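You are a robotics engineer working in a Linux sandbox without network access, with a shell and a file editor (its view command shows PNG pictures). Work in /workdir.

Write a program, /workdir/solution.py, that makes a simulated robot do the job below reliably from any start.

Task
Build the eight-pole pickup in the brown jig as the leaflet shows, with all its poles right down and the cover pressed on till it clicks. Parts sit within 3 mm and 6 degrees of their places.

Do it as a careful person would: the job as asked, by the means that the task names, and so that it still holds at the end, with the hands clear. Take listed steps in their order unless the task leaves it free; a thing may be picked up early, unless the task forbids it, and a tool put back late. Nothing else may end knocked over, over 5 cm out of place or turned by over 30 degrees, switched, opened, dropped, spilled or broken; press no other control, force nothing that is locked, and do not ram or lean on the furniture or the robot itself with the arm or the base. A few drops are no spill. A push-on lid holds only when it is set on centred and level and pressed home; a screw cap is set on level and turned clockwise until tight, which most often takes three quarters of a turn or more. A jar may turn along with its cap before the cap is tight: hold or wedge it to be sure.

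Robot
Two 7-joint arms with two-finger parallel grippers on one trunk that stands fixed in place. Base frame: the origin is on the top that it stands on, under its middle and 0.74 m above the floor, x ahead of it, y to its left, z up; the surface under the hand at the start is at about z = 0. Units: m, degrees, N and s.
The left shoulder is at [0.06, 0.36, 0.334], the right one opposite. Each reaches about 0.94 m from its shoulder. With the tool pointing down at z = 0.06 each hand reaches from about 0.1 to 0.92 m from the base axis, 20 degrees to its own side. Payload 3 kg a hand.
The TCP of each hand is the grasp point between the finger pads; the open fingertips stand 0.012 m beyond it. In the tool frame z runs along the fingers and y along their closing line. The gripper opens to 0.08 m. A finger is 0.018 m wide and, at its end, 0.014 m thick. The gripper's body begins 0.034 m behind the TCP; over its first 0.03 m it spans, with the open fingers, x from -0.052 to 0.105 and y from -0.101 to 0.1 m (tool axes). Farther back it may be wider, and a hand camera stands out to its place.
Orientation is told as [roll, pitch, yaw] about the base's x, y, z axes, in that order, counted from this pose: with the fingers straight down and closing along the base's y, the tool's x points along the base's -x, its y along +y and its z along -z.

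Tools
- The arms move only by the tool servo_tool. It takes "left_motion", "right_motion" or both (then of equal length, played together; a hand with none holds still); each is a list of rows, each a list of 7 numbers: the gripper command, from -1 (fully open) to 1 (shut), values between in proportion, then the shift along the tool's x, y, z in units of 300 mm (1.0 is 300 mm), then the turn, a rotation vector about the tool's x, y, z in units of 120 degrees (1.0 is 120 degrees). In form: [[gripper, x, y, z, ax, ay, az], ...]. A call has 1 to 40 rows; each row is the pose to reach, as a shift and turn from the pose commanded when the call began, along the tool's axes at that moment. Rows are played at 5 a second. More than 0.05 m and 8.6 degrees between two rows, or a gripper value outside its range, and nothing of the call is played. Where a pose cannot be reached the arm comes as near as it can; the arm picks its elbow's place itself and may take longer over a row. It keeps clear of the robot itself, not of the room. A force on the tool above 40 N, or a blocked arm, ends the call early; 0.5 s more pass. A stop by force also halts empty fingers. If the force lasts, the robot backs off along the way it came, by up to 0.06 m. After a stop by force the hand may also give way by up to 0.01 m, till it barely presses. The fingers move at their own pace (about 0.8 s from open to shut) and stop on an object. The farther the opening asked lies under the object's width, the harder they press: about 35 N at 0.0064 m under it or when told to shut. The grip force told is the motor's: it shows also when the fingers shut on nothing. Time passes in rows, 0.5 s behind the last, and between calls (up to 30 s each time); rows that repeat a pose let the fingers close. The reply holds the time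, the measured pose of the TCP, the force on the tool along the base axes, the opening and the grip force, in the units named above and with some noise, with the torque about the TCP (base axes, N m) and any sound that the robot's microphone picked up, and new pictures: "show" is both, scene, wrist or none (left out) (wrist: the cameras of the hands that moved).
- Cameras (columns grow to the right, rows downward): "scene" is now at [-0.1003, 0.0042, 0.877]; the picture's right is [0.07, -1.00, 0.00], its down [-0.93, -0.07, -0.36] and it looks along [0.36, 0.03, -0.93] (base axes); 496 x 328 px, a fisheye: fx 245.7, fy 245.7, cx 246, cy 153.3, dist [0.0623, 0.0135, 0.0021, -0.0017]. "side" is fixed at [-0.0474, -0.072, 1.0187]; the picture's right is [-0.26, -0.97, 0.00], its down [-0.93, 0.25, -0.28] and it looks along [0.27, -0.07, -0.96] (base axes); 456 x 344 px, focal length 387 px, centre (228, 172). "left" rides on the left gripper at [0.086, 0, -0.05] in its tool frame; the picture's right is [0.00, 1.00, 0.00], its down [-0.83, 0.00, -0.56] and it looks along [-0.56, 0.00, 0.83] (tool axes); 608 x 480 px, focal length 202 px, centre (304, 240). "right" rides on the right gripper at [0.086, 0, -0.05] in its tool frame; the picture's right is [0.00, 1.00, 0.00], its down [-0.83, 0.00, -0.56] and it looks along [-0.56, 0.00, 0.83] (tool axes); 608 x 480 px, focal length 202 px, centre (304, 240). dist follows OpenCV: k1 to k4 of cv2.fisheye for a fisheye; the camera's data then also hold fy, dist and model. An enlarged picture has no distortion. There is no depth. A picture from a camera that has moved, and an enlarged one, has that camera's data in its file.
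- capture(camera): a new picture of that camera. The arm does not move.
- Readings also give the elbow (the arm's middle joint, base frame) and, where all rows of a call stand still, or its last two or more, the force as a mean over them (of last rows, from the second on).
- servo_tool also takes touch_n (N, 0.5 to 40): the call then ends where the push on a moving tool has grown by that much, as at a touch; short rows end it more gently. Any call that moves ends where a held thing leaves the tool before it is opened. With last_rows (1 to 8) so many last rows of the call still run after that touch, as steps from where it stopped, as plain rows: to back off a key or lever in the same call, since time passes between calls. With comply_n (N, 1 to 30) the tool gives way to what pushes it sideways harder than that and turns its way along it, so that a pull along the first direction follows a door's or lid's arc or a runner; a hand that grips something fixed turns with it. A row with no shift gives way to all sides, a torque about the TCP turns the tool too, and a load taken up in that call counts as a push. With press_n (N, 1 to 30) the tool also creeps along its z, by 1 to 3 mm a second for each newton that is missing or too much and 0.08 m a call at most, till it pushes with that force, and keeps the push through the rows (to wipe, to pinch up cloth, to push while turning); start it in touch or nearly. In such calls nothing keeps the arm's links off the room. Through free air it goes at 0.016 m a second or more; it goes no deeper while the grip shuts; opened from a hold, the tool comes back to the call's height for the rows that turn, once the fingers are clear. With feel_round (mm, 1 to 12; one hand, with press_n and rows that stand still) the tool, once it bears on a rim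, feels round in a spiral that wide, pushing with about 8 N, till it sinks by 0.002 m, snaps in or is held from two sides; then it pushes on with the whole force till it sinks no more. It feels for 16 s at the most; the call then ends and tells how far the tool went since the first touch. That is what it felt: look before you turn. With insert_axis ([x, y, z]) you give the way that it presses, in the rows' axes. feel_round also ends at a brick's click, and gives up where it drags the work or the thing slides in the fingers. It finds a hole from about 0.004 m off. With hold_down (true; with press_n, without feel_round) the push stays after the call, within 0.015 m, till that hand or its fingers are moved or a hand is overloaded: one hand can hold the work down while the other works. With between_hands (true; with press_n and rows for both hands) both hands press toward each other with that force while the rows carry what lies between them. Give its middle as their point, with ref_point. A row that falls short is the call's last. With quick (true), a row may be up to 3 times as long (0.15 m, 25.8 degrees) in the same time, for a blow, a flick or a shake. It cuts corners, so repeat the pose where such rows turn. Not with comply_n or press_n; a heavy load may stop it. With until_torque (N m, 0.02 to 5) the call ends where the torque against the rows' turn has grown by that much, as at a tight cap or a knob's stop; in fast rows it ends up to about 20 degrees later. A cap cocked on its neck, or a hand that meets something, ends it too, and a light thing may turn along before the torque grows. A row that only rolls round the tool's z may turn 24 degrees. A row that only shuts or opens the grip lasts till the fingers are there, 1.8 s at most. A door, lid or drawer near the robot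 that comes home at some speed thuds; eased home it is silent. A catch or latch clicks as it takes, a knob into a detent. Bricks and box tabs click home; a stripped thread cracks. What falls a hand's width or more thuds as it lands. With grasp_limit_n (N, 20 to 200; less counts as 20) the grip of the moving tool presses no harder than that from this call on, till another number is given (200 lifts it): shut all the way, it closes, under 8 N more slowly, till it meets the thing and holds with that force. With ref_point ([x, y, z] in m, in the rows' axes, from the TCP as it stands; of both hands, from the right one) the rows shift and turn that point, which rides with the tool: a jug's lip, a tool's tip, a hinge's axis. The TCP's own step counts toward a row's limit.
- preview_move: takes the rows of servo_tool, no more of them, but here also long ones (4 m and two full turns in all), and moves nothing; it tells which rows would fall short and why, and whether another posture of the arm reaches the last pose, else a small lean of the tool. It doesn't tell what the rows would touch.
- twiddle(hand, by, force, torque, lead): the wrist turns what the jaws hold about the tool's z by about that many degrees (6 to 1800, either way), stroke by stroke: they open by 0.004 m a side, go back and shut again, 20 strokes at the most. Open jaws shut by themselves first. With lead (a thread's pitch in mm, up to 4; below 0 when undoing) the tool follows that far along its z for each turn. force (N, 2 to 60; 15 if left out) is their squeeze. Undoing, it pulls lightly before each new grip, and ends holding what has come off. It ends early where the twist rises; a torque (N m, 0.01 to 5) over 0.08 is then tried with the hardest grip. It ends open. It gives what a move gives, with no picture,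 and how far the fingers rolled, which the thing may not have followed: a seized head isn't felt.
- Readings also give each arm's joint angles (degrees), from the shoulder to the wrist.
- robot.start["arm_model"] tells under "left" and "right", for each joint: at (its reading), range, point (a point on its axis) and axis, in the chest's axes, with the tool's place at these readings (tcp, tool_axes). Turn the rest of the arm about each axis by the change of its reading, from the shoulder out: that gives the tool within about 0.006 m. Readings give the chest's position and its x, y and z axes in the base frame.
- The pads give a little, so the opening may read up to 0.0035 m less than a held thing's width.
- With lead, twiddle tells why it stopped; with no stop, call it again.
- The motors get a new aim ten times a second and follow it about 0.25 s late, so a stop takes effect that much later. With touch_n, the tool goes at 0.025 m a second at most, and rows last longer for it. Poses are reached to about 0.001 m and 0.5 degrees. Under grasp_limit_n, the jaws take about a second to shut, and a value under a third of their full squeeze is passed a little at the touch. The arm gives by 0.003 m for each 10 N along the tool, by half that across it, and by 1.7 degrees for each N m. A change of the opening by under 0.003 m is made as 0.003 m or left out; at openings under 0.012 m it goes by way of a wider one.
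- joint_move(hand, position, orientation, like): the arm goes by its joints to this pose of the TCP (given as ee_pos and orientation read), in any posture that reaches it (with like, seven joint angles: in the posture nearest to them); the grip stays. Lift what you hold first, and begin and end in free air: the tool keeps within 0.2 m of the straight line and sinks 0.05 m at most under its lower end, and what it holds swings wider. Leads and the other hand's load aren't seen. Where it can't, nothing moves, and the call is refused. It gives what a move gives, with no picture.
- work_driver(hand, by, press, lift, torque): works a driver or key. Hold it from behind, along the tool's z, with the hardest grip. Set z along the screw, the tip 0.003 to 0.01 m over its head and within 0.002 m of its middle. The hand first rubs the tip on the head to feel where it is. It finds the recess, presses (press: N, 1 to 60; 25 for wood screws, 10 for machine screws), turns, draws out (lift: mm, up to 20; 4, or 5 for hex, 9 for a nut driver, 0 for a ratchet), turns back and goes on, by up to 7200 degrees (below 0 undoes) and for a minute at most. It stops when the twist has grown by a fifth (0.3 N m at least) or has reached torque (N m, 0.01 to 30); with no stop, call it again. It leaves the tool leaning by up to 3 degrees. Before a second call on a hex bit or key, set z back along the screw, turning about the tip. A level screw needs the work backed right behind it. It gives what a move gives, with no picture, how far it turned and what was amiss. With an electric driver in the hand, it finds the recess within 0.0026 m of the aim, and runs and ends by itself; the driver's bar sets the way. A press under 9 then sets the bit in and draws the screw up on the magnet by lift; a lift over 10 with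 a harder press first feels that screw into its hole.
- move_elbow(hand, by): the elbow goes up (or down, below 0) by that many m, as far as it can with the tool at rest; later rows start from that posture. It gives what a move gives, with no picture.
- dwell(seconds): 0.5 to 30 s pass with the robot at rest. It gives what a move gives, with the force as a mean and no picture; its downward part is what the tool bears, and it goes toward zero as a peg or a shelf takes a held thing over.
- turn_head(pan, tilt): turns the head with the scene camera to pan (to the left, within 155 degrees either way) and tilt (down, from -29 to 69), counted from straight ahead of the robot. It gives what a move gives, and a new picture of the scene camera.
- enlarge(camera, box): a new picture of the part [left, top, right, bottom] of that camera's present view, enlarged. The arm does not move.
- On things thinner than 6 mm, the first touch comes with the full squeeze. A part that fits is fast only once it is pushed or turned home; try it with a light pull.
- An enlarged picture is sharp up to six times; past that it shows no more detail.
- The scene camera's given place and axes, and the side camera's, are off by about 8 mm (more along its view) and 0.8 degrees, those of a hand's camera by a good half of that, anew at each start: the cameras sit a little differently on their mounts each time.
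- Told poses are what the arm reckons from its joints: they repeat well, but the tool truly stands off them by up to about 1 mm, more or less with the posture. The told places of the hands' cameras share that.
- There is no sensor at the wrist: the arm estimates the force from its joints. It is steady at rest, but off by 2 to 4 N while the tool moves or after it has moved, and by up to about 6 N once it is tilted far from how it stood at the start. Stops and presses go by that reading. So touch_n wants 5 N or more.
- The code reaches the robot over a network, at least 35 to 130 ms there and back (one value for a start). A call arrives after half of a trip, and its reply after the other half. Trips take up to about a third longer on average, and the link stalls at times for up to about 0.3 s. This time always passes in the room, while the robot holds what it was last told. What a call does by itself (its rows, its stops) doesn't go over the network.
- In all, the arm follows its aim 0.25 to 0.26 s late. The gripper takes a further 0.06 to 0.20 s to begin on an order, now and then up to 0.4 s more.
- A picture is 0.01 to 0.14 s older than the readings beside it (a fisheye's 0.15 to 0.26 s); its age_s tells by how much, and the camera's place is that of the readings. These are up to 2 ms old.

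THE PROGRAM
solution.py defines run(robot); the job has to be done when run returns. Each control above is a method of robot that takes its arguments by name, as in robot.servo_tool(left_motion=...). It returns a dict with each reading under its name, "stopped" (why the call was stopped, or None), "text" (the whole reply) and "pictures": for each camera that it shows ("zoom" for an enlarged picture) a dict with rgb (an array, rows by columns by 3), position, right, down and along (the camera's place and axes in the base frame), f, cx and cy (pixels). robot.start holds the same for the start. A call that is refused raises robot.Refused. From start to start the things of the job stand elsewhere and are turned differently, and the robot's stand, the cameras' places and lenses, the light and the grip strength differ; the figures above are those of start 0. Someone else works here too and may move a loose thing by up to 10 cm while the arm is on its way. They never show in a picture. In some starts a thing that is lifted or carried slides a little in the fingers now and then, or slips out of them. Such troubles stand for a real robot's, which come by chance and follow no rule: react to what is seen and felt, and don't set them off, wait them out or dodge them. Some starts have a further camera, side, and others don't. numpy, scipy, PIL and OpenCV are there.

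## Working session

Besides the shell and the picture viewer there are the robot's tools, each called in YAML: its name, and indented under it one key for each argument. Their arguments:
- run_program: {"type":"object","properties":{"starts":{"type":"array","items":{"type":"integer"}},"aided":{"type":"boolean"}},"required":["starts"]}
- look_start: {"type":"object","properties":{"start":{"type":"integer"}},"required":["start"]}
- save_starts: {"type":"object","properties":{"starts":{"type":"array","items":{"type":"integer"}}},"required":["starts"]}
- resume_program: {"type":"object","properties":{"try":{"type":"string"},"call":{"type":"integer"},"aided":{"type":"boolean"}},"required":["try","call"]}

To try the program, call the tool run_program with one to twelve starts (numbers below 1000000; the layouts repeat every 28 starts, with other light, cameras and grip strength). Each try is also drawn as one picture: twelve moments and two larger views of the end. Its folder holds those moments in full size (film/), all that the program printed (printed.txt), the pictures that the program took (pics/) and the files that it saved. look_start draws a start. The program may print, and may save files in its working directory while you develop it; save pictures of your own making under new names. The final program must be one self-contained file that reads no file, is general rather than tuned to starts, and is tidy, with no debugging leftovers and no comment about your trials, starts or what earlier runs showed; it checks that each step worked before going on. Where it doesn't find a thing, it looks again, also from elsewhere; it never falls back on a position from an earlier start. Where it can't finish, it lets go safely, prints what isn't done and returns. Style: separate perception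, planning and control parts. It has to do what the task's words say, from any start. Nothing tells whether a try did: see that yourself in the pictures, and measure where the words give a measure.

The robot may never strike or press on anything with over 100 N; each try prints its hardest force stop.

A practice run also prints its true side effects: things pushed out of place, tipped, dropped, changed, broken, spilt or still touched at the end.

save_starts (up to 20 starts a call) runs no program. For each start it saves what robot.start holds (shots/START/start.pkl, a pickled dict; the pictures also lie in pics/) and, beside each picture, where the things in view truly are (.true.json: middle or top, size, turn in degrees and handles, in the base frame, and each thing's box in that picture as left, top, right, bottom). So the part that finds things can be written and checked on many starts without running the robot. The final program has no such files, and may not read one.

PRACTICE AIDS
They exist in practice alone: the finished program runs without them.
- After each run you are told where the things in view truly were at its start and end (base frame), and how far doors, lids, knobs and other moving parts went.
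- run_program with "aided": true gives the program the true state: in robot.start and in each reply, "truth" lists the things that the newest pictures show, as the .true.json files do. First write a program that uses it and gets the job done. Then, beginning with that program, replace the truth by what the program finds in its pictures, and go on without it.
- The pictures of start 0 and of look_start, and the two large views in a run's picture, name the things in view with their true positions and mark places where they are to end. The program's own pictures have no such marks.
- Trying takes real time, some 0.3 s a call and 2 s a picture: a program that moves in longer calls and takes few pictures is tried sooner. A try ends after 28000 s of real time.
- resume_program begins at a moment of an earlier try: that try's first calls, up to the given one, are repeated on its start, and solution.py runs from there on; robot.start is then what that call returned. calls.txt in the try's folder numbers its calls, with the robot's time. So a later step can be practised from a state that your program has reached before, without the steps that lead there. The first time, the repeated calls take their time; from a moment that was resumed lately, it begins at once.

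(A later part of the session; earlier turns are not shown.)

```bash
cd /workdir && ls && wc -l src/*.py dev.py && cat src/10_geometry.py src/20_parts.py
```

```text
b.py
b2.py
ba.py
c.py
c2.py
dev.py
dims.py
dims2.py
ed.py
explib.py
he_b.pkl
lay.py
lib.py
mk.sh
off.py
pics
pv.pkl
pvf.pkl
runs
shots
show.py
solution.py
src
start0
t_c2.py
t_cal.py
t_d.py
t_f.py
t_ik.py
t_pl.py
t_pv.py
t_pv2.py
t_sv.py
t_sv2.py
tr.sh
v
x1.py
x2.py
xutil.py
   228 src/10_geometry.py
   160 src/20_parts.py
   167 src/30_vision.py
   291 src/40_survey.py
    69 src/45_inspection.py
    85 src/50_kinematics.py
   467 src/60_planning.py
   171 src/70_control.py
    77 src/75_pilot.py
   279 src/80_task.py
    48 dev.py
  2042 total
"""Builds the eight-pole pickup in its jig.

Lengths are in mm and angles in degrees; a pose is a 4 x 4 matrix. The file has
five parts: geometry, perception, planning, control and the task itself.
"""
import functools
import itertools
from dataclasses import dataclass

import cv2
import numpy as np
from scipy import fft, ndimage
from scipy.spatial import ConvexHull
from scipy.spatial.transform import Rotation

# =============================================================================
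# Geometry
# =============================================================================

HANDS = ("left", "right")
UP = np.array([0.0, 0.0, 1.0])
POINTING_DOWN = np.diag([-1.0, 1.0, -1.0])
CORNERS = ((1, 1), (-1, 1), (-1, -1), (1, -1))


def frame(rotation, position):
    pose = np.eye(4)
    pose[:3, :3], pose[:3, 3] = rotation, position
    return pose


def motion(x=0.0, y=0.0, z=0.0, rx=0.0, ry=0.0, rz=0.0):
    """The pose that a shift and a rotation vector lead to."""
    return frame(cv2.Rodrigues(np.radians([rx, ry, rz], dtype=float))[0], (x, y, z))


def motion_of(pose):
    """The six numbers that motion() turns into this pose."""
    return np.r_[pose[:3, 3], Rotation.from_matrix(pose[:3, :3]).as_rotvec(degrees=True)]


def inverse(pose):
    return frame(pose[:3, :3].T, -pose[:3, :3].T @ pose[:3, 3])


def transform(pose, points):
    return np.asarray(points, float) @ pose[:3, :3].T + pose[:3, 3]


def shifted(pose, shift):
    """The pose moved along the base axes."""
    return frame(pose[:3, :3], pose[:3, 3] + shift)


def yaw_of(pose):
    return np.degrees(np.arctan2(pose[1, 0], pose[0, 0]))


def tilt_of(pose):
    return np.degrees(np.arccos(np.clip(abs(pose[2, 2]), 0, 1)))


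def flattened(pose, z=None):
    """The level pose with the same place and yaw."""
    return motion(pose[0, 3], pose[1, 3], pose[2, 3] if z is None else z, rz=yaw_of(pose))


def raised(pose, height):
    return shifted(pose, height * UP)


def tool_pose(x, y, z, yaw=0.0, pitch=0.0):
    """A tool that points down; a pitch above zero leans the hand away from its camera's side."""
    return motion(x, y, z, rz=yaw) @ frame(POINTING_DOWN, (0, 0, 0)) @ motion(ry=pitch)


def station_of(tool):
    """The five numbers that tool_pose() turns into this pose."""
    return np.r_[tool[:3, 3], np.degrees([np.arctan2(-tool[0, 1], tool[1, 1]), np.arctan2(tool[2, 0], -tool[2, 2])])]


def wrapped(angle):
    return (angle + 180) % 360 - 180


def gap_between(a, b):
    """Distance and angle from one pose to another."""
    step = motion_of(inverse(a) @ b)
    return np.linalg.norm(step[:3]), np.linalg.norm(step[3:])


def blend(a, b, share):
    return a @ motion(*(share * motion_of(inverse(a) @ b)))


def unit(vectors):
    vectors = np.asarray(vectors, float)
    return vectors / np.maximum(np.linalg.norm(vectors, axis=-1, keepdims=True), 1e-9)


def rectangle(half_x, half_y, x=0.0, y=0.0, radius=0.0, pieces=5):
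    """Corner points of a rectangle, anticlockwise, with rounded corners if asked."""
    turns = np.linspace(0, np.pi / 2, pieces + 1) if radius else np.zeros(1)
    return np.vstack([np.c_[x + sx * (half_x - radius) + radius * np.cos(turns + k * np.pi / 2),
                            y + sy * (half_y - radius) + radius * np.sin(turns + k * np.pi / 2)]
                      for k, (sx, sy) in enumerate(CORNERS)])


def ring(radius, x=0.0, y=0.0, pieces=16):
    turns = np.arange(pieces) * 2 * np.pi / pieces
    return np.c_[x + radius * np.cos(turns), y + radius * np.sin(turns)]


def distance_to_segment(points, start, end):
    share = ((points - start) @ (end - start) / np.sum((end - start) ** 2)).clip(0, 1)
    return np.linalg.norm(points - start - share[..., None] * (end - start), axis=-1)


class Solid:
    """A convex body, kept as its corners and the planes that bound it."""

    def __init__(self, corners, normals=None):
        self.corners = np.asarray(corners, float)
        if normals is None:
            normals = np.unique(ConvexHull(self.corners).equations[:, :3].round(5), axis=0)
        self.normals, self.offsets = normals, (self.corners @ normals.T).max(axis=0)
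        self.low, self.high = self.corners.min(axis=0), self.corners.max(axis=0)

    @classmethod
    def prism(cls, outline, foot, top):
        return cls([(*corner, z) for corner in outline for z in (foot, top)])

    @classmethod
    def box(cls, xs, ys, zs):
        return cls(list(itertools.product(xs, ys, zs)), np.vstack([np.eye(3), -np.eye(3)]))

    def placed(self, pose):
        return Solid(transform(pose, self.corners), self.normals @ pose[:3, :3].T)

    def swept(self, shift):
        """The room that the body takes up on a straight move."""
        sides = np.cross(self.normals, shift)
        sides = unit(sides[np.linalg.norm(sides, axis=1) > 1e-3])
        return Solid(np.vstack([self.corners, self.corners + shift]), np.vstack([self.normals, sides, -sides]))

    def distance(self, points):
        """A lower bound of the distance to each point; below zero inside."""
        return (points @ self.normals.T - self.offsets).max(axis=-1)

    def separation(self, other):
        """A lower bound of the distance to another body; below zero if they may overlap."""
        return max(((other.corners @ self.normals.T).min(axis=0) - self.offsets).max(),
                   ((self.corners @ other.normals.T).min(axis=0) - other.offsets).max())

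    def may_hide(self, points, eye):
        """False if one of its planes has the eye and all the points well outside."""
        return (np.minimum((points @ self.normals.T).min(axis=0), self.normals @ eye) - self.offsets).max() < 1

    def hides(self, points, eye, margin):
        """Whether the body, grown by the margin, lies between each point and the eye."""
        height = points @ self.normals.T - self.offsets - margin
        slope = (eye - points) @ self.normals.T
        slope[np.abs(slope) < 1e-9] = 1e-9
        crossing = -height / slope
        enter = np.where(slope < 0, crossing, 0.0).max(axis=1).clip(0.0)
        leave = np.where(slope > 0, crossing, 1.0).min(axis=1).clip(None, 1.0)
        return enter < leave


class Shape:
    """What a thing looks like: its edges, its upright rods and the solids that hide them."""

    def __init__(self, name, size, spacing=2.0):
        self.name, self.size, self.spacing = name, np.array(size, float), spacing
        self.hull = Solid.prism(rectangle(size[0] / 2, size[1] / 2), 0, size[2])
        self.points, self.tangents = np.zeros((0, 3)), np.zeros((0, 3))
        self.solids, self.rods = [], []

    def as_in(self, view):
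        """The shape as it was when this view was taken."""
        return self

    def add_line(self, start, end):
        start, end = np.array(start, float), np.array(end, float)
        count = max(1, round(np.linalg.norm(end - start) / self.spacing))
        shares = (np.arange(count)[:, None] + 0.5) / count
        self.points = np.vstack([self.points, start + shares * (end - start)])
        self.tangents = np.vstack([self.tangents, np.tile(unit(end - start), (count, 1))])

    def add_loop(self, outline, z):
        for start, end in zip(outline, np.roll(outline, -1, axis=0)):
            self.add_line((*start, z), (*end, z))

    def add_circle(self, radius, x, y, z, count=16):
        spokes = ring(1.0, pieces=count)
        self.points = np.vstack([self.points, np.c_[(x, y) + radius * spokes, np.full(count, z)]])
        self.tangents = np.vstack([self.tangents, np.c_[-spokes[:, 1], spokes[:, 0], np.zeros(count)]])

    def add_block(self, outline, foot, top, edges=("top",)):
        self.solids.append(Solid.prism(outline, foot, top))
        if "top" in edges:
            self.add_loop(outline, top)
        if "foot" in edges:
            self.add_loop(outline, foot)
        if "sides" in edges:
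            for corner in outline:
                self.add_line((*corner, foot), (*corner, top))

    def add_rod(self, radius, x, y, foot, top):
        self.rods.append((radius, x, y, foot, top))
        self.solids.append(Solid.prism(ring(radius, x, y, 12), foot, top))

    def edges_seen_from(self, eye):
        """Edge points and tangents, with the flanks that the rods show to this eye."""
        points, tangents = [self.points], [self.tangents]
        for radius, x, y, foot, top in self.rods:
            heights = np.linspace(foot, top, round((top - foot) / self.spacing) + 2)[1:-1]
            toward = eye[:2] - (x, y)
            bearing = np.arctan2(toward[1], toward[0])
            spread = np.arccos(min(1.0, radius / max(np.linalg.norm(toward), 1e-6)))
            for turn in (bearing - spread, bearing + spread):
                flank = (x + radius * np.cos(turn), y + radius * np.sin(turn))
                points.append(np.c_[np.tile(flank, (len(heights), 1)), heights])
                tangents.append(np.tile(UP, (len(heights), 1)))
        return np.vstack(points), np.vstack(tangents)

    def solids_at(self, pose):
        return [solid.placed(pose) for solid in self.solids]


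# ----------------------------------------------------------------------------- the things of the job
# Each shape has its origin in the middle of its foot, x along its length and z up.

JIG_TOP = 14.0
HOLE_PLACES = (-28.5, -9.5, 9.5, 28.5)
ROW_PLACES = (-11.8, 11.8)


def jig_shape():
    shape = Shape("jig", (138, 79, 18))
    shape.add_block(rectangle(68.8, 39.5), 0, JIG_TOP, edges=())
    shape.add_loop(rectangle(68.8, 39.5), JIG_TOP - 0.3)
    for side in (-1, 1):
        shape.add_block(rectangle(2.83, 30.07, side * 48.85), JIG_TOP, 16.85, edges=("top", "foot"))
    for sx, sy in CORNERS:
        shape.add_block(rectangle(14.92, 2.76, sx * 31.1, sy * 27.31), JIG_TOP, 16.85, edges=("top", "foot"))
        shape.add_block(ring(3.2, sx * 61.1, sy * 30.0, 8), JIG_TOP, 18.0, edges=())
        shape.add_circle(5.17, sx * 61.1, sy * 30.0, 15.15)
    return shape


def baseplate_shape():
    shape = Shape("baseplate", (89.6, 46.6, 18))
    shape.add_block(rectangle(44.75, 23.35), 0, 2.2, edges=("top", "foot"))
    for side in (-1, 1):
        shape.add_block(rectangle(44.8, 2.52, 0, side * 20.75), 2.2, 8.0, edges=("top", "sides"))
        shape.add_block(rectangle(1.35, 5.8, side * 35.3), 2.2, 6.9)
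    for sx, sy in CORNERS:
        shape.add_rod(1.5, sx * 40.25, sy * 11.8, 2.2, 15.0)
        shape.add_block(rectangle(1.93, 1.08, sx * 19.0, sy * 7.8), 2.2, 6.05)
    return shape


def magnet_shape():
    shape = Shape("magnet", (65.6, 11.8, 6), spacing=1.5)
    shape.add_block(rectangle(32.75, 5.87), 0, 5.95, edges=("top", "foot", "sides"))
    return shape


def coil_shape():
    shape = Shape("coil", (89, 22.5, 12))
    flange = rectangle(44.5, 11.25, radius=9.0)
    shape.add_block(flange, 0, 1.05, edges=("top", "foot"))
    shape.add_block(flange, 10.95, 12.0, edges=("top", "foot"))
    shape.add_block(rectangle(37, 10.3, radius=9.0, pieces=3), 1.05, 10.95, edges=())
    for x in HOLE_PLACES:
        shape.add_circle(5.17, x, 0, 12.0)
    for side in (-1, 1):
        shape.add_circle(2.12, side * 40.27, 0, 12.0, count=10)
    shape.hull = Solid.prism(rectangle(44.5, 11.25, radius=9.0, pieces=2), 0, 12)
    return shape


def pole_shape():
    shape = Shape("pole", (9.5, 9.5, 24), spacing=1.2)
    shape.add_rod(4.75, 0, 0, 1.2, 22.8)
    shape.add_circle(3.98, 0, 0, 24.0, count=24)
    for z in (1.2, 22.8):
        shape.add_circle(4.75, 0, 0, z, count=24)
    shape.hull = Solid.prism(ring(4.9, pieces=12), 0, 24)
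    return shape


def cover_shape():
    shape = Shape("cover", (94.6, 51.4, 16))
    shape.add_block(rectangle(47.3, 25.65, radius=3.2, pieces=2), 0, 15.5, edges=("foot",))
    shape.add_loop(rectangle(46.75, 25.2, radius=2.6, pieces=2), 16.0)
    for x, y in itertools.product(HOLE_PLACES, ROW_PLACES):
        shape.add_circle(5.7, x, y, 16.0)
    return shape


def rack_shape():
    shape = Shape("rack", (130.6, 61.8, 7.5))
    shape.add_block(rectangle(65.3, 30.9), 0, 7.4, edges=("top", "foot"))
    for x, y in itertools.product((-48.35, -16.1, 16.1, 48.35), (-16.1, 16.1)):
        shape.add_circle(5.44, x, y, 7.4)
    return shape


def box_shape(length, width, height):
    shape = Shape("box", (length, width, height))
    shape.add_block(rectangle(length / 2, width / 2), 0, height, edges=("top", "foot", "sides"))
    return shape


def leaflet_shape():
    """A card that stands like a tent, with its printed face towards -x."""
    shape = Shape("leaflet", (193, 420, 265), spacing=12.0)
    shape.hull = Solid([(x, y, z) for y in (-210, 210) for x, z in ((-96.5, 0), (0, 265), (96.5, 0))])
    shape.solids.append(shape.hull)
    shape.add_line((-96.5, -210, 0), (-96.5, 210, 0))
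    for y in (-210, 210):
        shape.add_line((-96.5, y, 0), (0, y, 265))
    return shape


JIG, BASEPLATE, MAGNET = jig_shape(), baseplate_shape(), magnet_shape()
COIL, POLE, COVER = coil_shape(), pole_shape(), cover_shape()
RACK, LEAFLET = rack_shape(), leaflet_shape()
BOXES = (box_shape(90, 52, 36), box_shape(100, 50, 34))

PARTS = ((BASEPLATE, 1), (MAGNET, 1), (COIL, 2), (POLE, 8), (COVER, 1))
LYING_POLE = motion(-12, 0, 4.75, ry=90)
RESTS = {POLE: (np.eye(4), LYING_POLE)}


# ----------------------------------------------------------------------------- the hand, in the tool frame

WIDE_OPEN = 80.0
FINGERTIP = 12.0
CAMERA_MOUNT = frame(np.array([[0, 1, 0], unit([-0.8265, 0, -0.563]), unit([-0.563, 0, 0.8265])]).T, (86, 0, -50))

# Edges of one finger that face the camera; y counts from the face of its pad.
FINGER_EDGES = (((8.84, 9.40, 9.61), (9.10, 9.33, -5.62)), ((8.69, 14.30, 9.47), (8.87, 14.35, -5.80)),
                ((8.13, 0.19, 10.17), (8.17, 9.20, 10.33)), ((10.51, 7.95, -5.97), (-8.69, 7.97, -5.95)),
                ((-8.84, 0.44, -5.28), (-8.71, 8.18, -5.56)), ((9.30, 15.85, -6.64), (10.36, 25.65, -23.13)),
                ((-8.79, 7.87, -5.79), (-9.92, 15.38, -18.81)), ((10.47, 25.14, -23.26), (10.44, 25.21, -35.26)))

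FINGER_SOLIDS = (
    Solid.box((-9, 9), (0, 14.4), (-6, FINGERTIP - 0.5)),
    Solid([(sx * x, y, z) for sx in (-1, 1) for x, y, z in
           ((9.5, 8, -6), (9.5, 15.9, -6), (10.5, 25.7, -23), (10.5, 25.7, -35), (10.5, 12, -35))]))

BODY_SOLIDS = (
    Solid([(sx * x, sy * y, z) for sx, sy in CORNERS for x, y, z in ((20, 102, -34), (31, 104, -90), (31, 104, -112))]),
    Solid([(x, sy * 20, z) for sy in (-1, 1) for x, z in ((70, -42), (106, -46), (112, -85), (20, -112), (20, -80))]),
    Solid.box((-55, -15), (-20, 20), (-82, -42)),
    Solid.prism(ring(46, pieces=8), -262, -112),
    Solid.prism(ring(88, pieces=8), -157, -118))

ARM_COLUMNS = [Solid.prism(ring(88, 60, y), 0, 340) for y in (-360, 360)]


@functools.lru_cache(maxsize=64)
def finger_solids(opening):
    return [solid.placed(motion(y=side * opening / 2, rz=90 - 90 * side))
            for side in (-1, 1) for solid in FINGER_SOLIDS]


def hand_solids(opening):
    return [*finger_solids(opening), *BODY_SOLIDS]


class Fingers:
    """The edges of both fingers, at the opening that each view was taken with."""

    @staticmethod
    @functools.lru_cache(maxsize=8)
    def at(opening):
        shape = Shape("fingers", (18, opening + 50, 45), spacing=0.8)
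        for side, edge in itertools.product((-1, 1), np.array(FINGER_EDGES)):
            start, end = (edge + (0, opening / 2, 0)) * (1, side, 1)
            shape.add_line(start + 0.08 * (end - start), end + 0.08 * (start - end))
        return shape

    def as_in(self, view):
        return self.at(view.opening)
```

```bash
cd /workdir && cat src/30_vision.py src/40_survey.py
```

```text
# =============================================================================
# Perception: pictures and edge fitting
# =============================================================================

class View:
    """A picture with the pose of the camera that took it."""

    def __init__(self, picture, pose, screens=(), opening=80.0):
        self.rgb = np.ascontiguousarray(picture["rgb"])
        self.focal = float(picture["f"])
        self.centre = np.array([picture["cx"], picture["cy"]], float) - 0.5
        self.pose, self.screens, self.opening = pose, list(screens), opening
        self._light, self._fields = None, {}

    @property
    def eye(self):
        return self.pose[:3, 3]

    def project(self, points):
        local = (points - self.eye) @ self.pose[:3, :3]
        return self.centre + self.focal * local[..., :2] / np.maximum(local[..., 2:], 1e-3)

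    def holds(self, pixels, border=4.0):
        rows, columns = self.rgb.shape[:2]
        return ((pixels >= border) & (pixels <= (columns - 1 - border, rows - 1 - border))).all(axis=-1)

    def sees(self, points, screens=()):
        """Which points lie in the picture and are hidden neither by the hand nor by the screens."""
        seen = self.holds(self.project(points))
        if not seen.any():
            return seen
        for solid, margin in [*((solid, 0.8) for solid in self.screens), *((solid, -0.15) for solid in screens)]:
            if seen.any() and solid.may_hide(points, self.eye):
                seen[seen] = ~solid.hides(points[seen], self.eye, margin)
        return seen

    def grain_at(self, point):
        """Millimetres to a pixel at this point."""
        return max((point - self.eye) @ self.pose[:3, 2], 1.0) / self.focal

    @property
    def light(self):
        """The smoothed picture in linear light, where blur does not shift an edge."""
        if self._light is None:
            self._light = cv2.GaussianBlur((self.rgb.astype(np.float32) / 128) ** 2.2, (0, 0), 0.8)
        return self._light

    def field(self, blur):
        """Edge directions as doubled angles, of length near one on any clear edge."""
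        blur = round(2 * max(blur, 0.5)) / 2
        if blur not in self._fields:
            self._fields[blur] = cv2.GaussianBlur(edge_field(self.rgb), (0, 0), blur)
        return self._fields[blur]


def edge_field(rgb, faint=1.8):
    smooth = cv2.GaussianBlur(rgb.astype(np.float32), (0, 0), 0.9)
    dx, dy = (cv2.Sobel(smooth, -1, *order, scale=1 / 8) for order in ((1, 0), (0, 1)))
    doubled = np.dstack([(dx * dx - dy * dy).mean(axis=2), (2 * dx * dy).mean(axis=2)])
    strength = np.hypot(doubled[..., 0], doubled[..., 1])
    ridge = strength / (cv2.dilate(strength, np.ones((5, 5))) + 1e-6)
    return doubled * (ridge / (strength + faint ** 2))[..., None]


def sample(image, pixels, method=cv2.INTER_LINEAR):
    pixels = pixels.astype(np.float32)
    return cv2.remap(image, pixels[..., 0], pixels[..., 1], method, borderMode=cv2.BORDER_REPLICATE)


class Outline:
    """The edge points of a posed shape that one view shows, and how they move with the pose."""

    def __init__(self, view, shape, pose, screens=()):
        local, tangents = shape.edges_seen_from(transform(inverse(pose), view.eye))
        points = transform(pose, local)
        seen = view.sees(points, [*shape.solids_at(pose), *screens])
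        self.view, self.index, self.points = view, np.flatnonzero(seen), points[seen]
        self.pixels = view.project(self.points)
        self.along = unit(view.project(self.points + 0.05 * tangents[seen] @ pose[:3, :3].T) - self.pixels)
        self.across = self.along[:, ::-1] * (-1, 1)
        axes = pose[:3, :3].T
        speeds = np.concatenate([np.broadcast_to(axes, (len(self.points), 3, 3)),
                                 np.radians(np.cross(axes, (self.points - pose[:3, 3])[:, None]))], axis=1)
        self.flow = (view.project(self.points[:, None] + 0.01 * speeds) - self.pixels[:, None]).swapaxes(1, 2) / 0.01

    def scores(self, steps, blur):
        """Summed agreement with the picture's edges, for each small motion of the shape."""
        shifts = (self.flow.reshape(-1, 6) @ steps.T).reshape(len(self.pixels), 2, -1).transpose(0, 2, 1)
        values = sample(self.view.field(blur), self.pixels[:, None] + shifts)
        nx, ny = self.across.T
        return (nx * nx - ny * ny) @ values[..., 0] + (2 * nx * ny) @ values[..., 1]

    def offsets(self, reach, faint=1.2):
        """How far across each point the likeliest edge lies, in pixels, and how clear it is (0 to 1)."""
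        steps = np.arange(-reach - 1.5, reach + 1.6, 0.5)
        line = self.pixels[:, None] + steps[None, :, None] * self.across[:, None]
        profile = sum(sample(self.view.light, line + side * self.along[:, None], cv2.INTER_CUBIC)
                      for side in (-1.5, 0.0, 1.5)) / 3
        slope = np.sqrt(((profile[:, 2:] - profile[:, :-2]) ** 2).mean(axis=2))
        level = ndimage.uniform_filter1d(profile.mean(axis=2), 7, axis=1, mode="nearest")[:, 2:-2]
        before, here, after = slope[:, :-2], slope[:, 1:-1], slope[:, 2:]
        contrast = 58 * here / (level.clip(0) + 0.02) ** 0.545
        clarity = np.where((here >= before) & (here > after), contrast ** 2 / (contrast ** 2 + 9 * faint ** 2), 0.0)
        places = steps[2:-2] + 0.25 * (before - after) / np.minimum(before - 2 * here + after, -1e-9)
        merit = np.where(clarity > 0, clarity * np.exp(-0.5 * (places.clip(-99, 99) / (0.6 * reach)) ** 2), 0.0)
        best = (np.arange(len(merit)), merit.argmax(axis=1))
        return np.where(clarity[best] > 0, places[best], 0.0), clarity[best]


@dataclass
class Fit:
    pose: np.ndarray
    support: float = 0.0
    count: int = 0
    spread: np.ndarray = None


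def outlines_of(shape, pose, views, screens):
    outlines = [Outline(view, shape.as_in(view), pose, screens) for view in views]
    return [outline for outline in outlines if len(outline.pixels) >= 6]


def search(shape, pose, views, span, screens=(), keep=3):
    """The best few poses on a grid round this one; span is its half size in the shape's own axes."""
    outlines = outlines_of(shape, pose, views, screens)
    if not outlines:
        return []
    speed = np.sqrt(np.mean(np.vstack([(outline.flow ** 2).sum(axis=1) for outline in outlines]), axis=0))
    travel, blur = np.asarray(span, float) * speed, 1.0
    while np.prod(2 * np.floor(travel / (1.5 * blur) + 0.5) + 1) > 12000:
        blur += 0.5
    axes = [np.linspace(-half, half, 2 * count + 1) if count else np.zeros(1)
            for half, count in zip(span, np.floor(travel / (1.5 * blur) + 0.5).astype(int))]
    steps = np.stack(np.meshgrid(*axes, indexing="ij"), axis=-1)
    scores = sum(outline.scores(steps.reshape(-1, 6), blur) for outline in outlines).reshape(steps.shape[:-1])
    peaks = np.argwhere(scores == ndimage.maximum_filter(scores, 3, mode="nearest"))
    peaks = sorted(map(tuple, peaks), key=lambda peak: -scores[peak])[:keep]
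    return [pose @ motion(*steps[peak]) for peak in peaks]


def refine(shape, pose, views, anchor, leeway, screens=()):
    """Draws the shape onto the edges near it; leeway says how far it may stray from the anchor."""
    stiffness = np.diag(1 / np.maximum(leeway, 1e-3) ** 2)
    for reach, tolerance in ((4.0, 2.0), (3.0, 1.0), (2.0, 0.6), (2.0, 0.5)):
        outlines = outlines_of(shape, pose, views, screens)
        if not outlines:
            return Fit(pose)
        slopes = np.vstack([np.einsum("ni,nij->nj", outline.across, outline.flow) for outline in outlines])
        offsets, clarity = np.hstack([outline.offsets(reach) for outline in outlines])
        astray, step = motion_of(inverse(anchor) @ pose), np.zeros(6)
        for _ in range(4):
            weights = clarity / (1 + ((offsets - slopes @ step) / tolerance) ** 2)
            normal = (slopes.T * weights) @ slopes + stiffness
            step = np.linalg.solve(normal, slopes.T @ (weights * offsets) - stiffness @ astray)
        pose = pose @ motion(*step)
    support = np.mean(clarity * np.exp(-0.5 * ((offsets - slopes @ step) / 0.7) ** 2))
    return Fit(pose, float(support), len(offsets), np.sqrt(np.diag(np.linalg.inv(normal))))


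def locate(shape, guess, views, span, leeway=None, screens=()):
    """The pose near the guess that explains the pictures best."""
    leeway = np.asarray(span if leeway is None else leeway, float)
    starts = [guess, *search(shape, guess, views, span, screens)]
    fits = [refine(shape, start, views, guess, leeway, screens) for start in starts]
    return max(fits, key=lambda fit: fit.support * np.sqrt(fit.count))


# ----------------------------------------------------------------------------- finding things on the bench

WORK_AREA = ((50, -700), (510, 50))
GUITAR_HEIGHT, GUITAR_FITTINGS = 45.0, 72.0


@dataclass(eq=False)
class Thing:
    shape: Shape
    pose: np.ndarray
    support: float = 1.0
    mate: "Thing" = None

    @property
    def place(self):
        return transform(self.pose, (0, 0, self.shape.size[2] / 2))

    @property
    def hull(self):
        return self.shape.hull.placed(self.pose)

    @property
    def solids(self):
        return self.shape.solids_at(self.pose)


def joined(tiles):
    """Rows of adjoining pictures as one, with their exposures evened out."""
    def matched(tile, edge, neighbour):
        return tile * np.median((neighbour + 1) / (edge + 1), axis=0)

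    rows = []
    for row in tiles:
        strip = row[0].astype(np.float32)
        for tile in row[1:]:
            strip = np.hstack([strip, matched(tile, tile[:, :2].mean(axis=1), strip[:, -2:].mean(axis=1))])
        rows.append(matched(strip, strip[:2].mean(axis=0), rows[-1][-2:].mean(axis=0)) if rows else strip)
    return np.vstack(rows).clip(0, 255).astype(np.uint8)


class TopView:
    """A stretch of the bench as the given views show it from above, at any height."""

    def __init__(self, views, low, high, step=1.0):
        self.views, self.low, self.step = views, np.array(low, float), step
        self.cells = tuple(np.ceil((np.array(high) - low) / step).astype(int))
        self._fields = {}

    def points(self, z, stride=1):
        xs, ys = (self.low[k] + self.step * np.arange(0, self.cells[k], stride) for k in (0, 1))
        return np.stack(np.broadcast_arrays(xs[:, None], ys[None, :], float(z)), axis=-1)

    def picture(self, view, z, fineness=1):
        """The view's colours on this plane."""
        step = self.step / fineness
        corner = self.low - (self.step - step) / 2
        plane = np.array([[0, step, corner[0]], [step, 0, corner[1]], [0, 0, z]]) - np.outer(view.eye, (0, 0, 1))
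        lens = np.array([[view.focal, 0, view.centre[0]], [0, view.focal, view.centre[1]], [0, 0, 1]])
        return cv2.warpPerspective(view.rgb, lens @ view.pose[:3, :3].T @ plane,
                                   (self.cells[1] * fineness, self.cells[0] * fineness),
                                   flags=cv2.INTER_LINEAR | cv2.WARP_INVERSE_MAP, borderMode=cv2.BORDER_REPLICATE)

    def shown(self, view, z):
        points = self.points(z, 4)
        seen = view.sees(points.reshape(-1, 3)).reshape(points.shape[:2])
        return np.kron(ndimage.minimum_filter(seen, 2), np.ones((4, 4), bool))[:self.cells[0], :self.cells[1]]

    def field(self, z):
        """Edge directions on this plane, as complex doubled angles, averaged over the views."""
        if z not in self._fields:
            total, count = np.zeros((*self.cells, 2), np.float32), np.zeros(self.cells, np.float32)
            for view in self.views:
                shown = self.shown(view, z)
                field = cv2.resize(edge_field(self.picture(view, z, 2)), self.cells[::-1], interpolation=cv2.INTER_AREA)
                total += field * shown[..., None]
                count += shown
            self._fields[z] = (total[..., 0] - 1j * total[..., 1]) / -np.maximum(count, min(2, len(self.views)))
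        return self._fields[z]

    def covered(self, solids, margin=0.0):
        """Which cells lie under these solids."""
        mask = np.zeros(self.cells, np.uint8)
        for solid in solids:
            cells = ((solid.corners[:, 1::-1] - self.low[::-1]) / self.step).round().astype(np.int32)
            cv2.fillConvexPoly(mask, cv2.convexHull(cells), 1)
        return cv2.distanceTransform(1 - mask, cv2.DIST_L2, 3) <= margin / self.step

    def likely_poses(self, shape, rest, count, taken=()):
        """Where the edges that the shape shows from above, resting so, match best."""
        eye = np.array([1.0, 1.0, 5000.0])
        local, tangents = shape.edges_seen_from(transform(inverse(rest), eye))
        points, tangents = transform(rest, local), tangents @ rest[:3, :3].T
        seen = (np.abs(tangents[:, 2]) < 0.5) & (points[:, 2] > 0.3 * points[:, 2].max())
        for solid in shape.solids_at(rest):
            seen &= ~solid.hides(points, eye, -0.15)
        levels = 2 * np.round(points[:, 2] / 2)
        levels = [(z, seen & (levels == z)) for z in np.unique(levels) if (seen & (levels == z)).sum() > seen.sum() / 5]
        places, doubled = points[:, 0] + 1j * points[:, 1], -(tangents[:, 0] + 1j * tangents[:, 1]) ** 2
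        radius = np.abs(places).max()
        size = [fft.next_fast_len(int(n + radius / self.step) + 2) for n in self.cells]
        spectra = [fft.fft2(ndimage.gaussian_filter(self.field(z), 0.8), size) for z, _ in levels]
        best, best_yaw = np.full(self.cells, -np.inf), np.zeros(self.cells)
        for yaw in np.linspace(0, np.pi, int(np.pi * radius / 2 / self.step) if radius > 6 else 1, endpoint=False):
            product = 0
            for spectrum, (_, chosen) in zip(spectra, levels):
                cells, stencil = places[chosen] * np.exp(1j * yaw) / self.step, np.zeros(size, np.complex64)
                np.add.at(stencil, (cells.real.round().astype(int), cells.imag.round().astype(int)),
                          doubled[chosen] * np.exp(2j * yaw))
                product = product + spectrum * fft.fft2(stencil).conj()
            score = fft.ifft2(product).real[:self.cells[0], :self.cells[1]]
            best_yaw[score > best] = np.degrees(yaw)
            best = np.maximum(best, score)
        best[self.covered(taken, 3.0)] = -np.inf
        peaks = np.argwhere((best == ndimage.maximum_filter(best, int(9 / self.step))) & (best > 0))
        peaks = sorted(map(tuple, peaks), key=lambda peak: -best[peak])[:count]
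        return [motion(*(self.low + self.step * np.array(peak)), rz=best_yaw[peak]) @ rest for peak in peaks]


def is_lying(pose):
    return tilt_of(pose) > 60


def on_table(pose, shift, turn, height=0.5):
    """Span or leeway, in a resting thing's own axes, for a shift and a turn on the table."""
    upright = np.abs(pose[2, :3])
    return np.r_[shift + (height - shift) * upright, 0.02 + turn * upright]


def find(top, shape, things, obstacles=(), most=1, rest=np.eye(4), least=0.4):
    """Up to so many things of this shape, apart from those that are known."""
    taken, found = [*(thing.hull for thing in things), *obstacles], []
    screens = [thing.hull for thing in things]
    turn = 0.0 if shape is POLE and not is_lying(rest) else 3.0
    for guess in top.likely_poses(shape, rest, 3 + 4 * most if shape.size[1] < 15 else 2 + most, taken):
        near = [solid for solid in screens if solid.distance(guess[:3, 3]) < 50 + shape.size[0] / 2]
        span = on_table(guess, 1.5 * top.step, turn / 2, 0)
        fit = locate(shape, guess, top.views, span, on_table(guess, 2, turn), near)
        found.append(Thing(shape, raised(fit.pose, guess[2, 3] - fit.pose[2, 3]),
                           fit.support * min(1.0, fit.count / len(shape.points))))
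    chosen = []
    for thing in sorted(found, key=lambda thing: -thing.support):
        apart = all(thing.hull.separation(other.hull) > -3 for other in [*things, *chosen])
        if apart and thing.support >= least and len(chosen) < most:
            chosen.append(thing)
    return chosen


def paleness(view):
    """From 0 where the picture has the colour of the bench to 1 where it has that of paper."""
    colours = np.log(cv2.GaussianBlur(view.rgb, (0, 0), 0.8).astype(np.float32) + 8)
    warmth = colours[..., 0] - colours[..., 2]
    bench = view.project(np.array(list(itertools.product(range(150, 400, 10), range(-420, -200, 10), [0.0]))))
    return ((np.median(sample(warmth, bench[None])) - warmth) / 0.25).clip(0, 1)


def find_leaflets(views):
    """The standing cards beyond the work: pale faces with straight edges."""
    margin = np.array([(-93, y, 9.0) for y in range(-200, 201, 20)])
    beside = np.array([(-96.5 + 0.364 * z, y, z) for y in (-222, 222) for z in range(10, 80, 10)])
    papers = [paleness(view) for view in views]

    def merit(places, yaw):
        total = 0
        for view, paper in zip(views, papers):
            def pixels_of(points):
                return view.project(places[:, None] + transform(motion(rz=yaw), points))

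            pixels = pixels_of(LEAFLET.points[::2])
            du, dv = unit(pixels_of(LEAFLET.points[::2] + LEAFLET.tangents[::2]) - pixels).transpose(2, 0, 1)
            values = sample(view.field(1.5), pixels) * view.holds(pixels)[..., None]
            total -= (values[..., 0] * (du * du - dv * dv) + values[..., 1] * 2 * du * dv).sum(axis=1)
            for points, sign in ((margin, 1), (beside, -1)):
                pixels = pixels_of(points)
                total += sign * ((sample(paper, pixels) - 0.5) * view.holds(pixels)).sum(axis=1)
        return total

    xs, ys, yaws = np.arange(440, 700, 6.0), np.arange(-1000, 300, 8.0), np.arange(-12, 13, 2.0)
    places = np.array(list(itertools.product(xs, ys, [0.0])))
    scores = np.array([merit(places, yaw) for yaw in yaws])
    best = scores.max(axis=0).reshape(len(xs), len(ys))
    peaks = np.flatnonzero(best == ndimage.maximum_filter(best, 5))
    fits = []
    for peak in sorted(peaks, key=lambda peak: -best.flat[peak])[:20]:
        guess = motion(*places[peak], rz=yaws[scores[:, peak].argmax()])
        fits.append(locate(LEAFLET, guess, views, (6, 30, 0, 0, 0, 1.5), (6, 20, 0.5, 0.02, 0.02, 2)))
    leaflets = []
    for fit in sorted(fits, key=lambda fit: -fit.support * merit(fit.pose[None, :3, 3], yaw_of(fit.pose))[0]):
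        leaflet = Thing(LEAFLET, fit.pose, fit.support)
        if fit.support > 0.38 and all(leaflet.hull.separation(other.hull) > -5 for other in leaflets):
            leaflets.append(leaflet)
    return leaflets


def find_guitar(views):
    """Solids round the teal guitar body and round the fittings that stand on it."""
    top = TopView(views, (40, -400), (560, 400), 2.0)
    votes, seen = np.zeros(top.cells), np.zeros(top.cells)
    for view in views:
        colours = np.log(top.picture(view, GUITAR_HEIGHT).astype(np.float32) + 8)
        redness, shown = colours[..., 0] - colours[..., 1], top.shown(view, GUITAR_HEIGHT)
        votes += shown & (redness < np.percentile(redness[shown], 70) - 0.45)
        seen += shown
    labels, count = ndimage.label(ndimage.binary_opening(votes >= np.maximum(0.5 * seen, 1), iterations=2))
    if not count:
        return []
    body = labels == 1 + np.argmax(np.bincount(labels.ravel())[1:])
    places = top.points(0)[ndimage.binary_dilation(body, iterations=5)][:, :2].astype(np.float32)
    regions = [(np.abs(places[:, 0] - x) <= 18, GUITAR_HEIGHT) for x in range(40, 580, 32)]
    regions.append((places[:, 1] > places[:, 1].min() + 140, GUITAR_FITTINGS))
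    outlines = [(cv2.approxPolyDP(cv2.convexHull(places[region]), 1.5, True)[:, 0], height)
                for region, height in regions if region.sum() > 20]
    return [Solid.prism(outline, 0, height) for outline, height in outlines if len(outline) > 2]


class Bench:
    """Where the things on the bench were last seen."""

    def __init__(self):
        self.jig, self.built, self.loose = None, [], []
        self.fixtures, self.leaflets, self.guitar = [], [], []

    @property
    def things(self):
        return [self.jig, *self.built, *self.loose, *self.fixtures]

    def area(self, reach):
        """The corners of the bench to so far on either side of the jig."""
        return (50, self.jig.pose[1, 3] - reach), (510, self.jig.pose[1, 3] + reach)

    def missing(self, shape):
        return dict(PARTS)[shape] - sum(thing.shape is shape for thing in self.built + self.loose)

    def screens(self, thing):
        """The solids near a thing that may hide it."""
        hull = thing.hull
        others = [other for other in self.things if other is not thing and other.hull.separation(hull) < 45]
        return [solid for other in others for solid in other.solids]

    def near_hand(self, tool, opening, thing):
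        """The other things that the hand comes close to."""
        solids = [solid.placed(tool) for solid in hand_solids(opening)]
        return [other for other in (self.jig, *self.loose, *self.fixtures)
                if other is not thing and min(solid.separation(other.hull) for solid in solids) < 5]

    def move(self, thing, pose):
        """Gives a thing a new pose; what is built on it goes along."""
        change, thing.pose = pose @ inverse(thing.pose), pose
        for other in self.built:
            if other.mate is thing:
                self.move(other, change @ other.pose)

    def find_jig(self, views):
        if self.jig and locate(JIG, self.jig.pose, views, (2, 2, 0, 0, 0, 0), None, self.screens(self.jig)).support > 0.25:
            return True
        for jig in find(TopView(views, *WORK_AREA, 2.0), JIG, [], least=0.28):
            self.jig = self.jig or jig
            self.move(self.jig, min((jig.pose, jig.pose @ motion(rz=180)), key=lambda pose: gap_between(pose, self.jig.pose)[1]))
            return True
        return False

    def read_survey(self, close_views, wide_views):
        """Finds everything anew; False if the jig does not show."""
        if not self.find_jig(close_views):
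            return False
        self.loose, self.fixtures = [], []
        self.align(close_views)
        top = TopView(close_views, *self.area(450), 2.0)
        for shape in (RACK, *BOXES):
            self.fixtures += find(top, shape, self.things, least=0.33)
        self.leaflets, self.guitar = find_leaflets(wide_views), find_guitar(wide_views)
        self.find_missing(close_views, *self.area(225))
        return True

    def align(self, views):
        """Shifts each view so that all agree on the jig."""
        for view in views:
            fit = locate(JIG, self.jig.pose, [view], (2, 2, 0, 0, 0, 0), (2, 2, 0.01, 0.01, 0.01, 0.01),
                         [thing.hull for thing in self.built])
            if fit.support > 0.3:
                view.pose = shifted(view.pose, self.jig.pose[:3, 3] - fit.pose[:3, 3])

    def find_missing(self, views, low, high):
        coarse, fine = TopView(views, low, high, 2.0), TopView(views, low, high, 1.0)
        obstacles = [*(leaflet.hull for leaflet in self.leaflets), *self.guitar]
        for shape, least in ((COVER, 0.4), (BASEPLATE, 0.4), (COIL, 0.4), (MAGNET, 0.45), (POLE, 0.3)):
            for rest in RESTS.get(shape, [np.eye(4)]):
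                if self.missing(shape):
                    top = fine if shape.size[1] < 15 else coarse
                    self.loose += find(top, shape, self.things, obstacles, self.missing(shape), rest, least)
```

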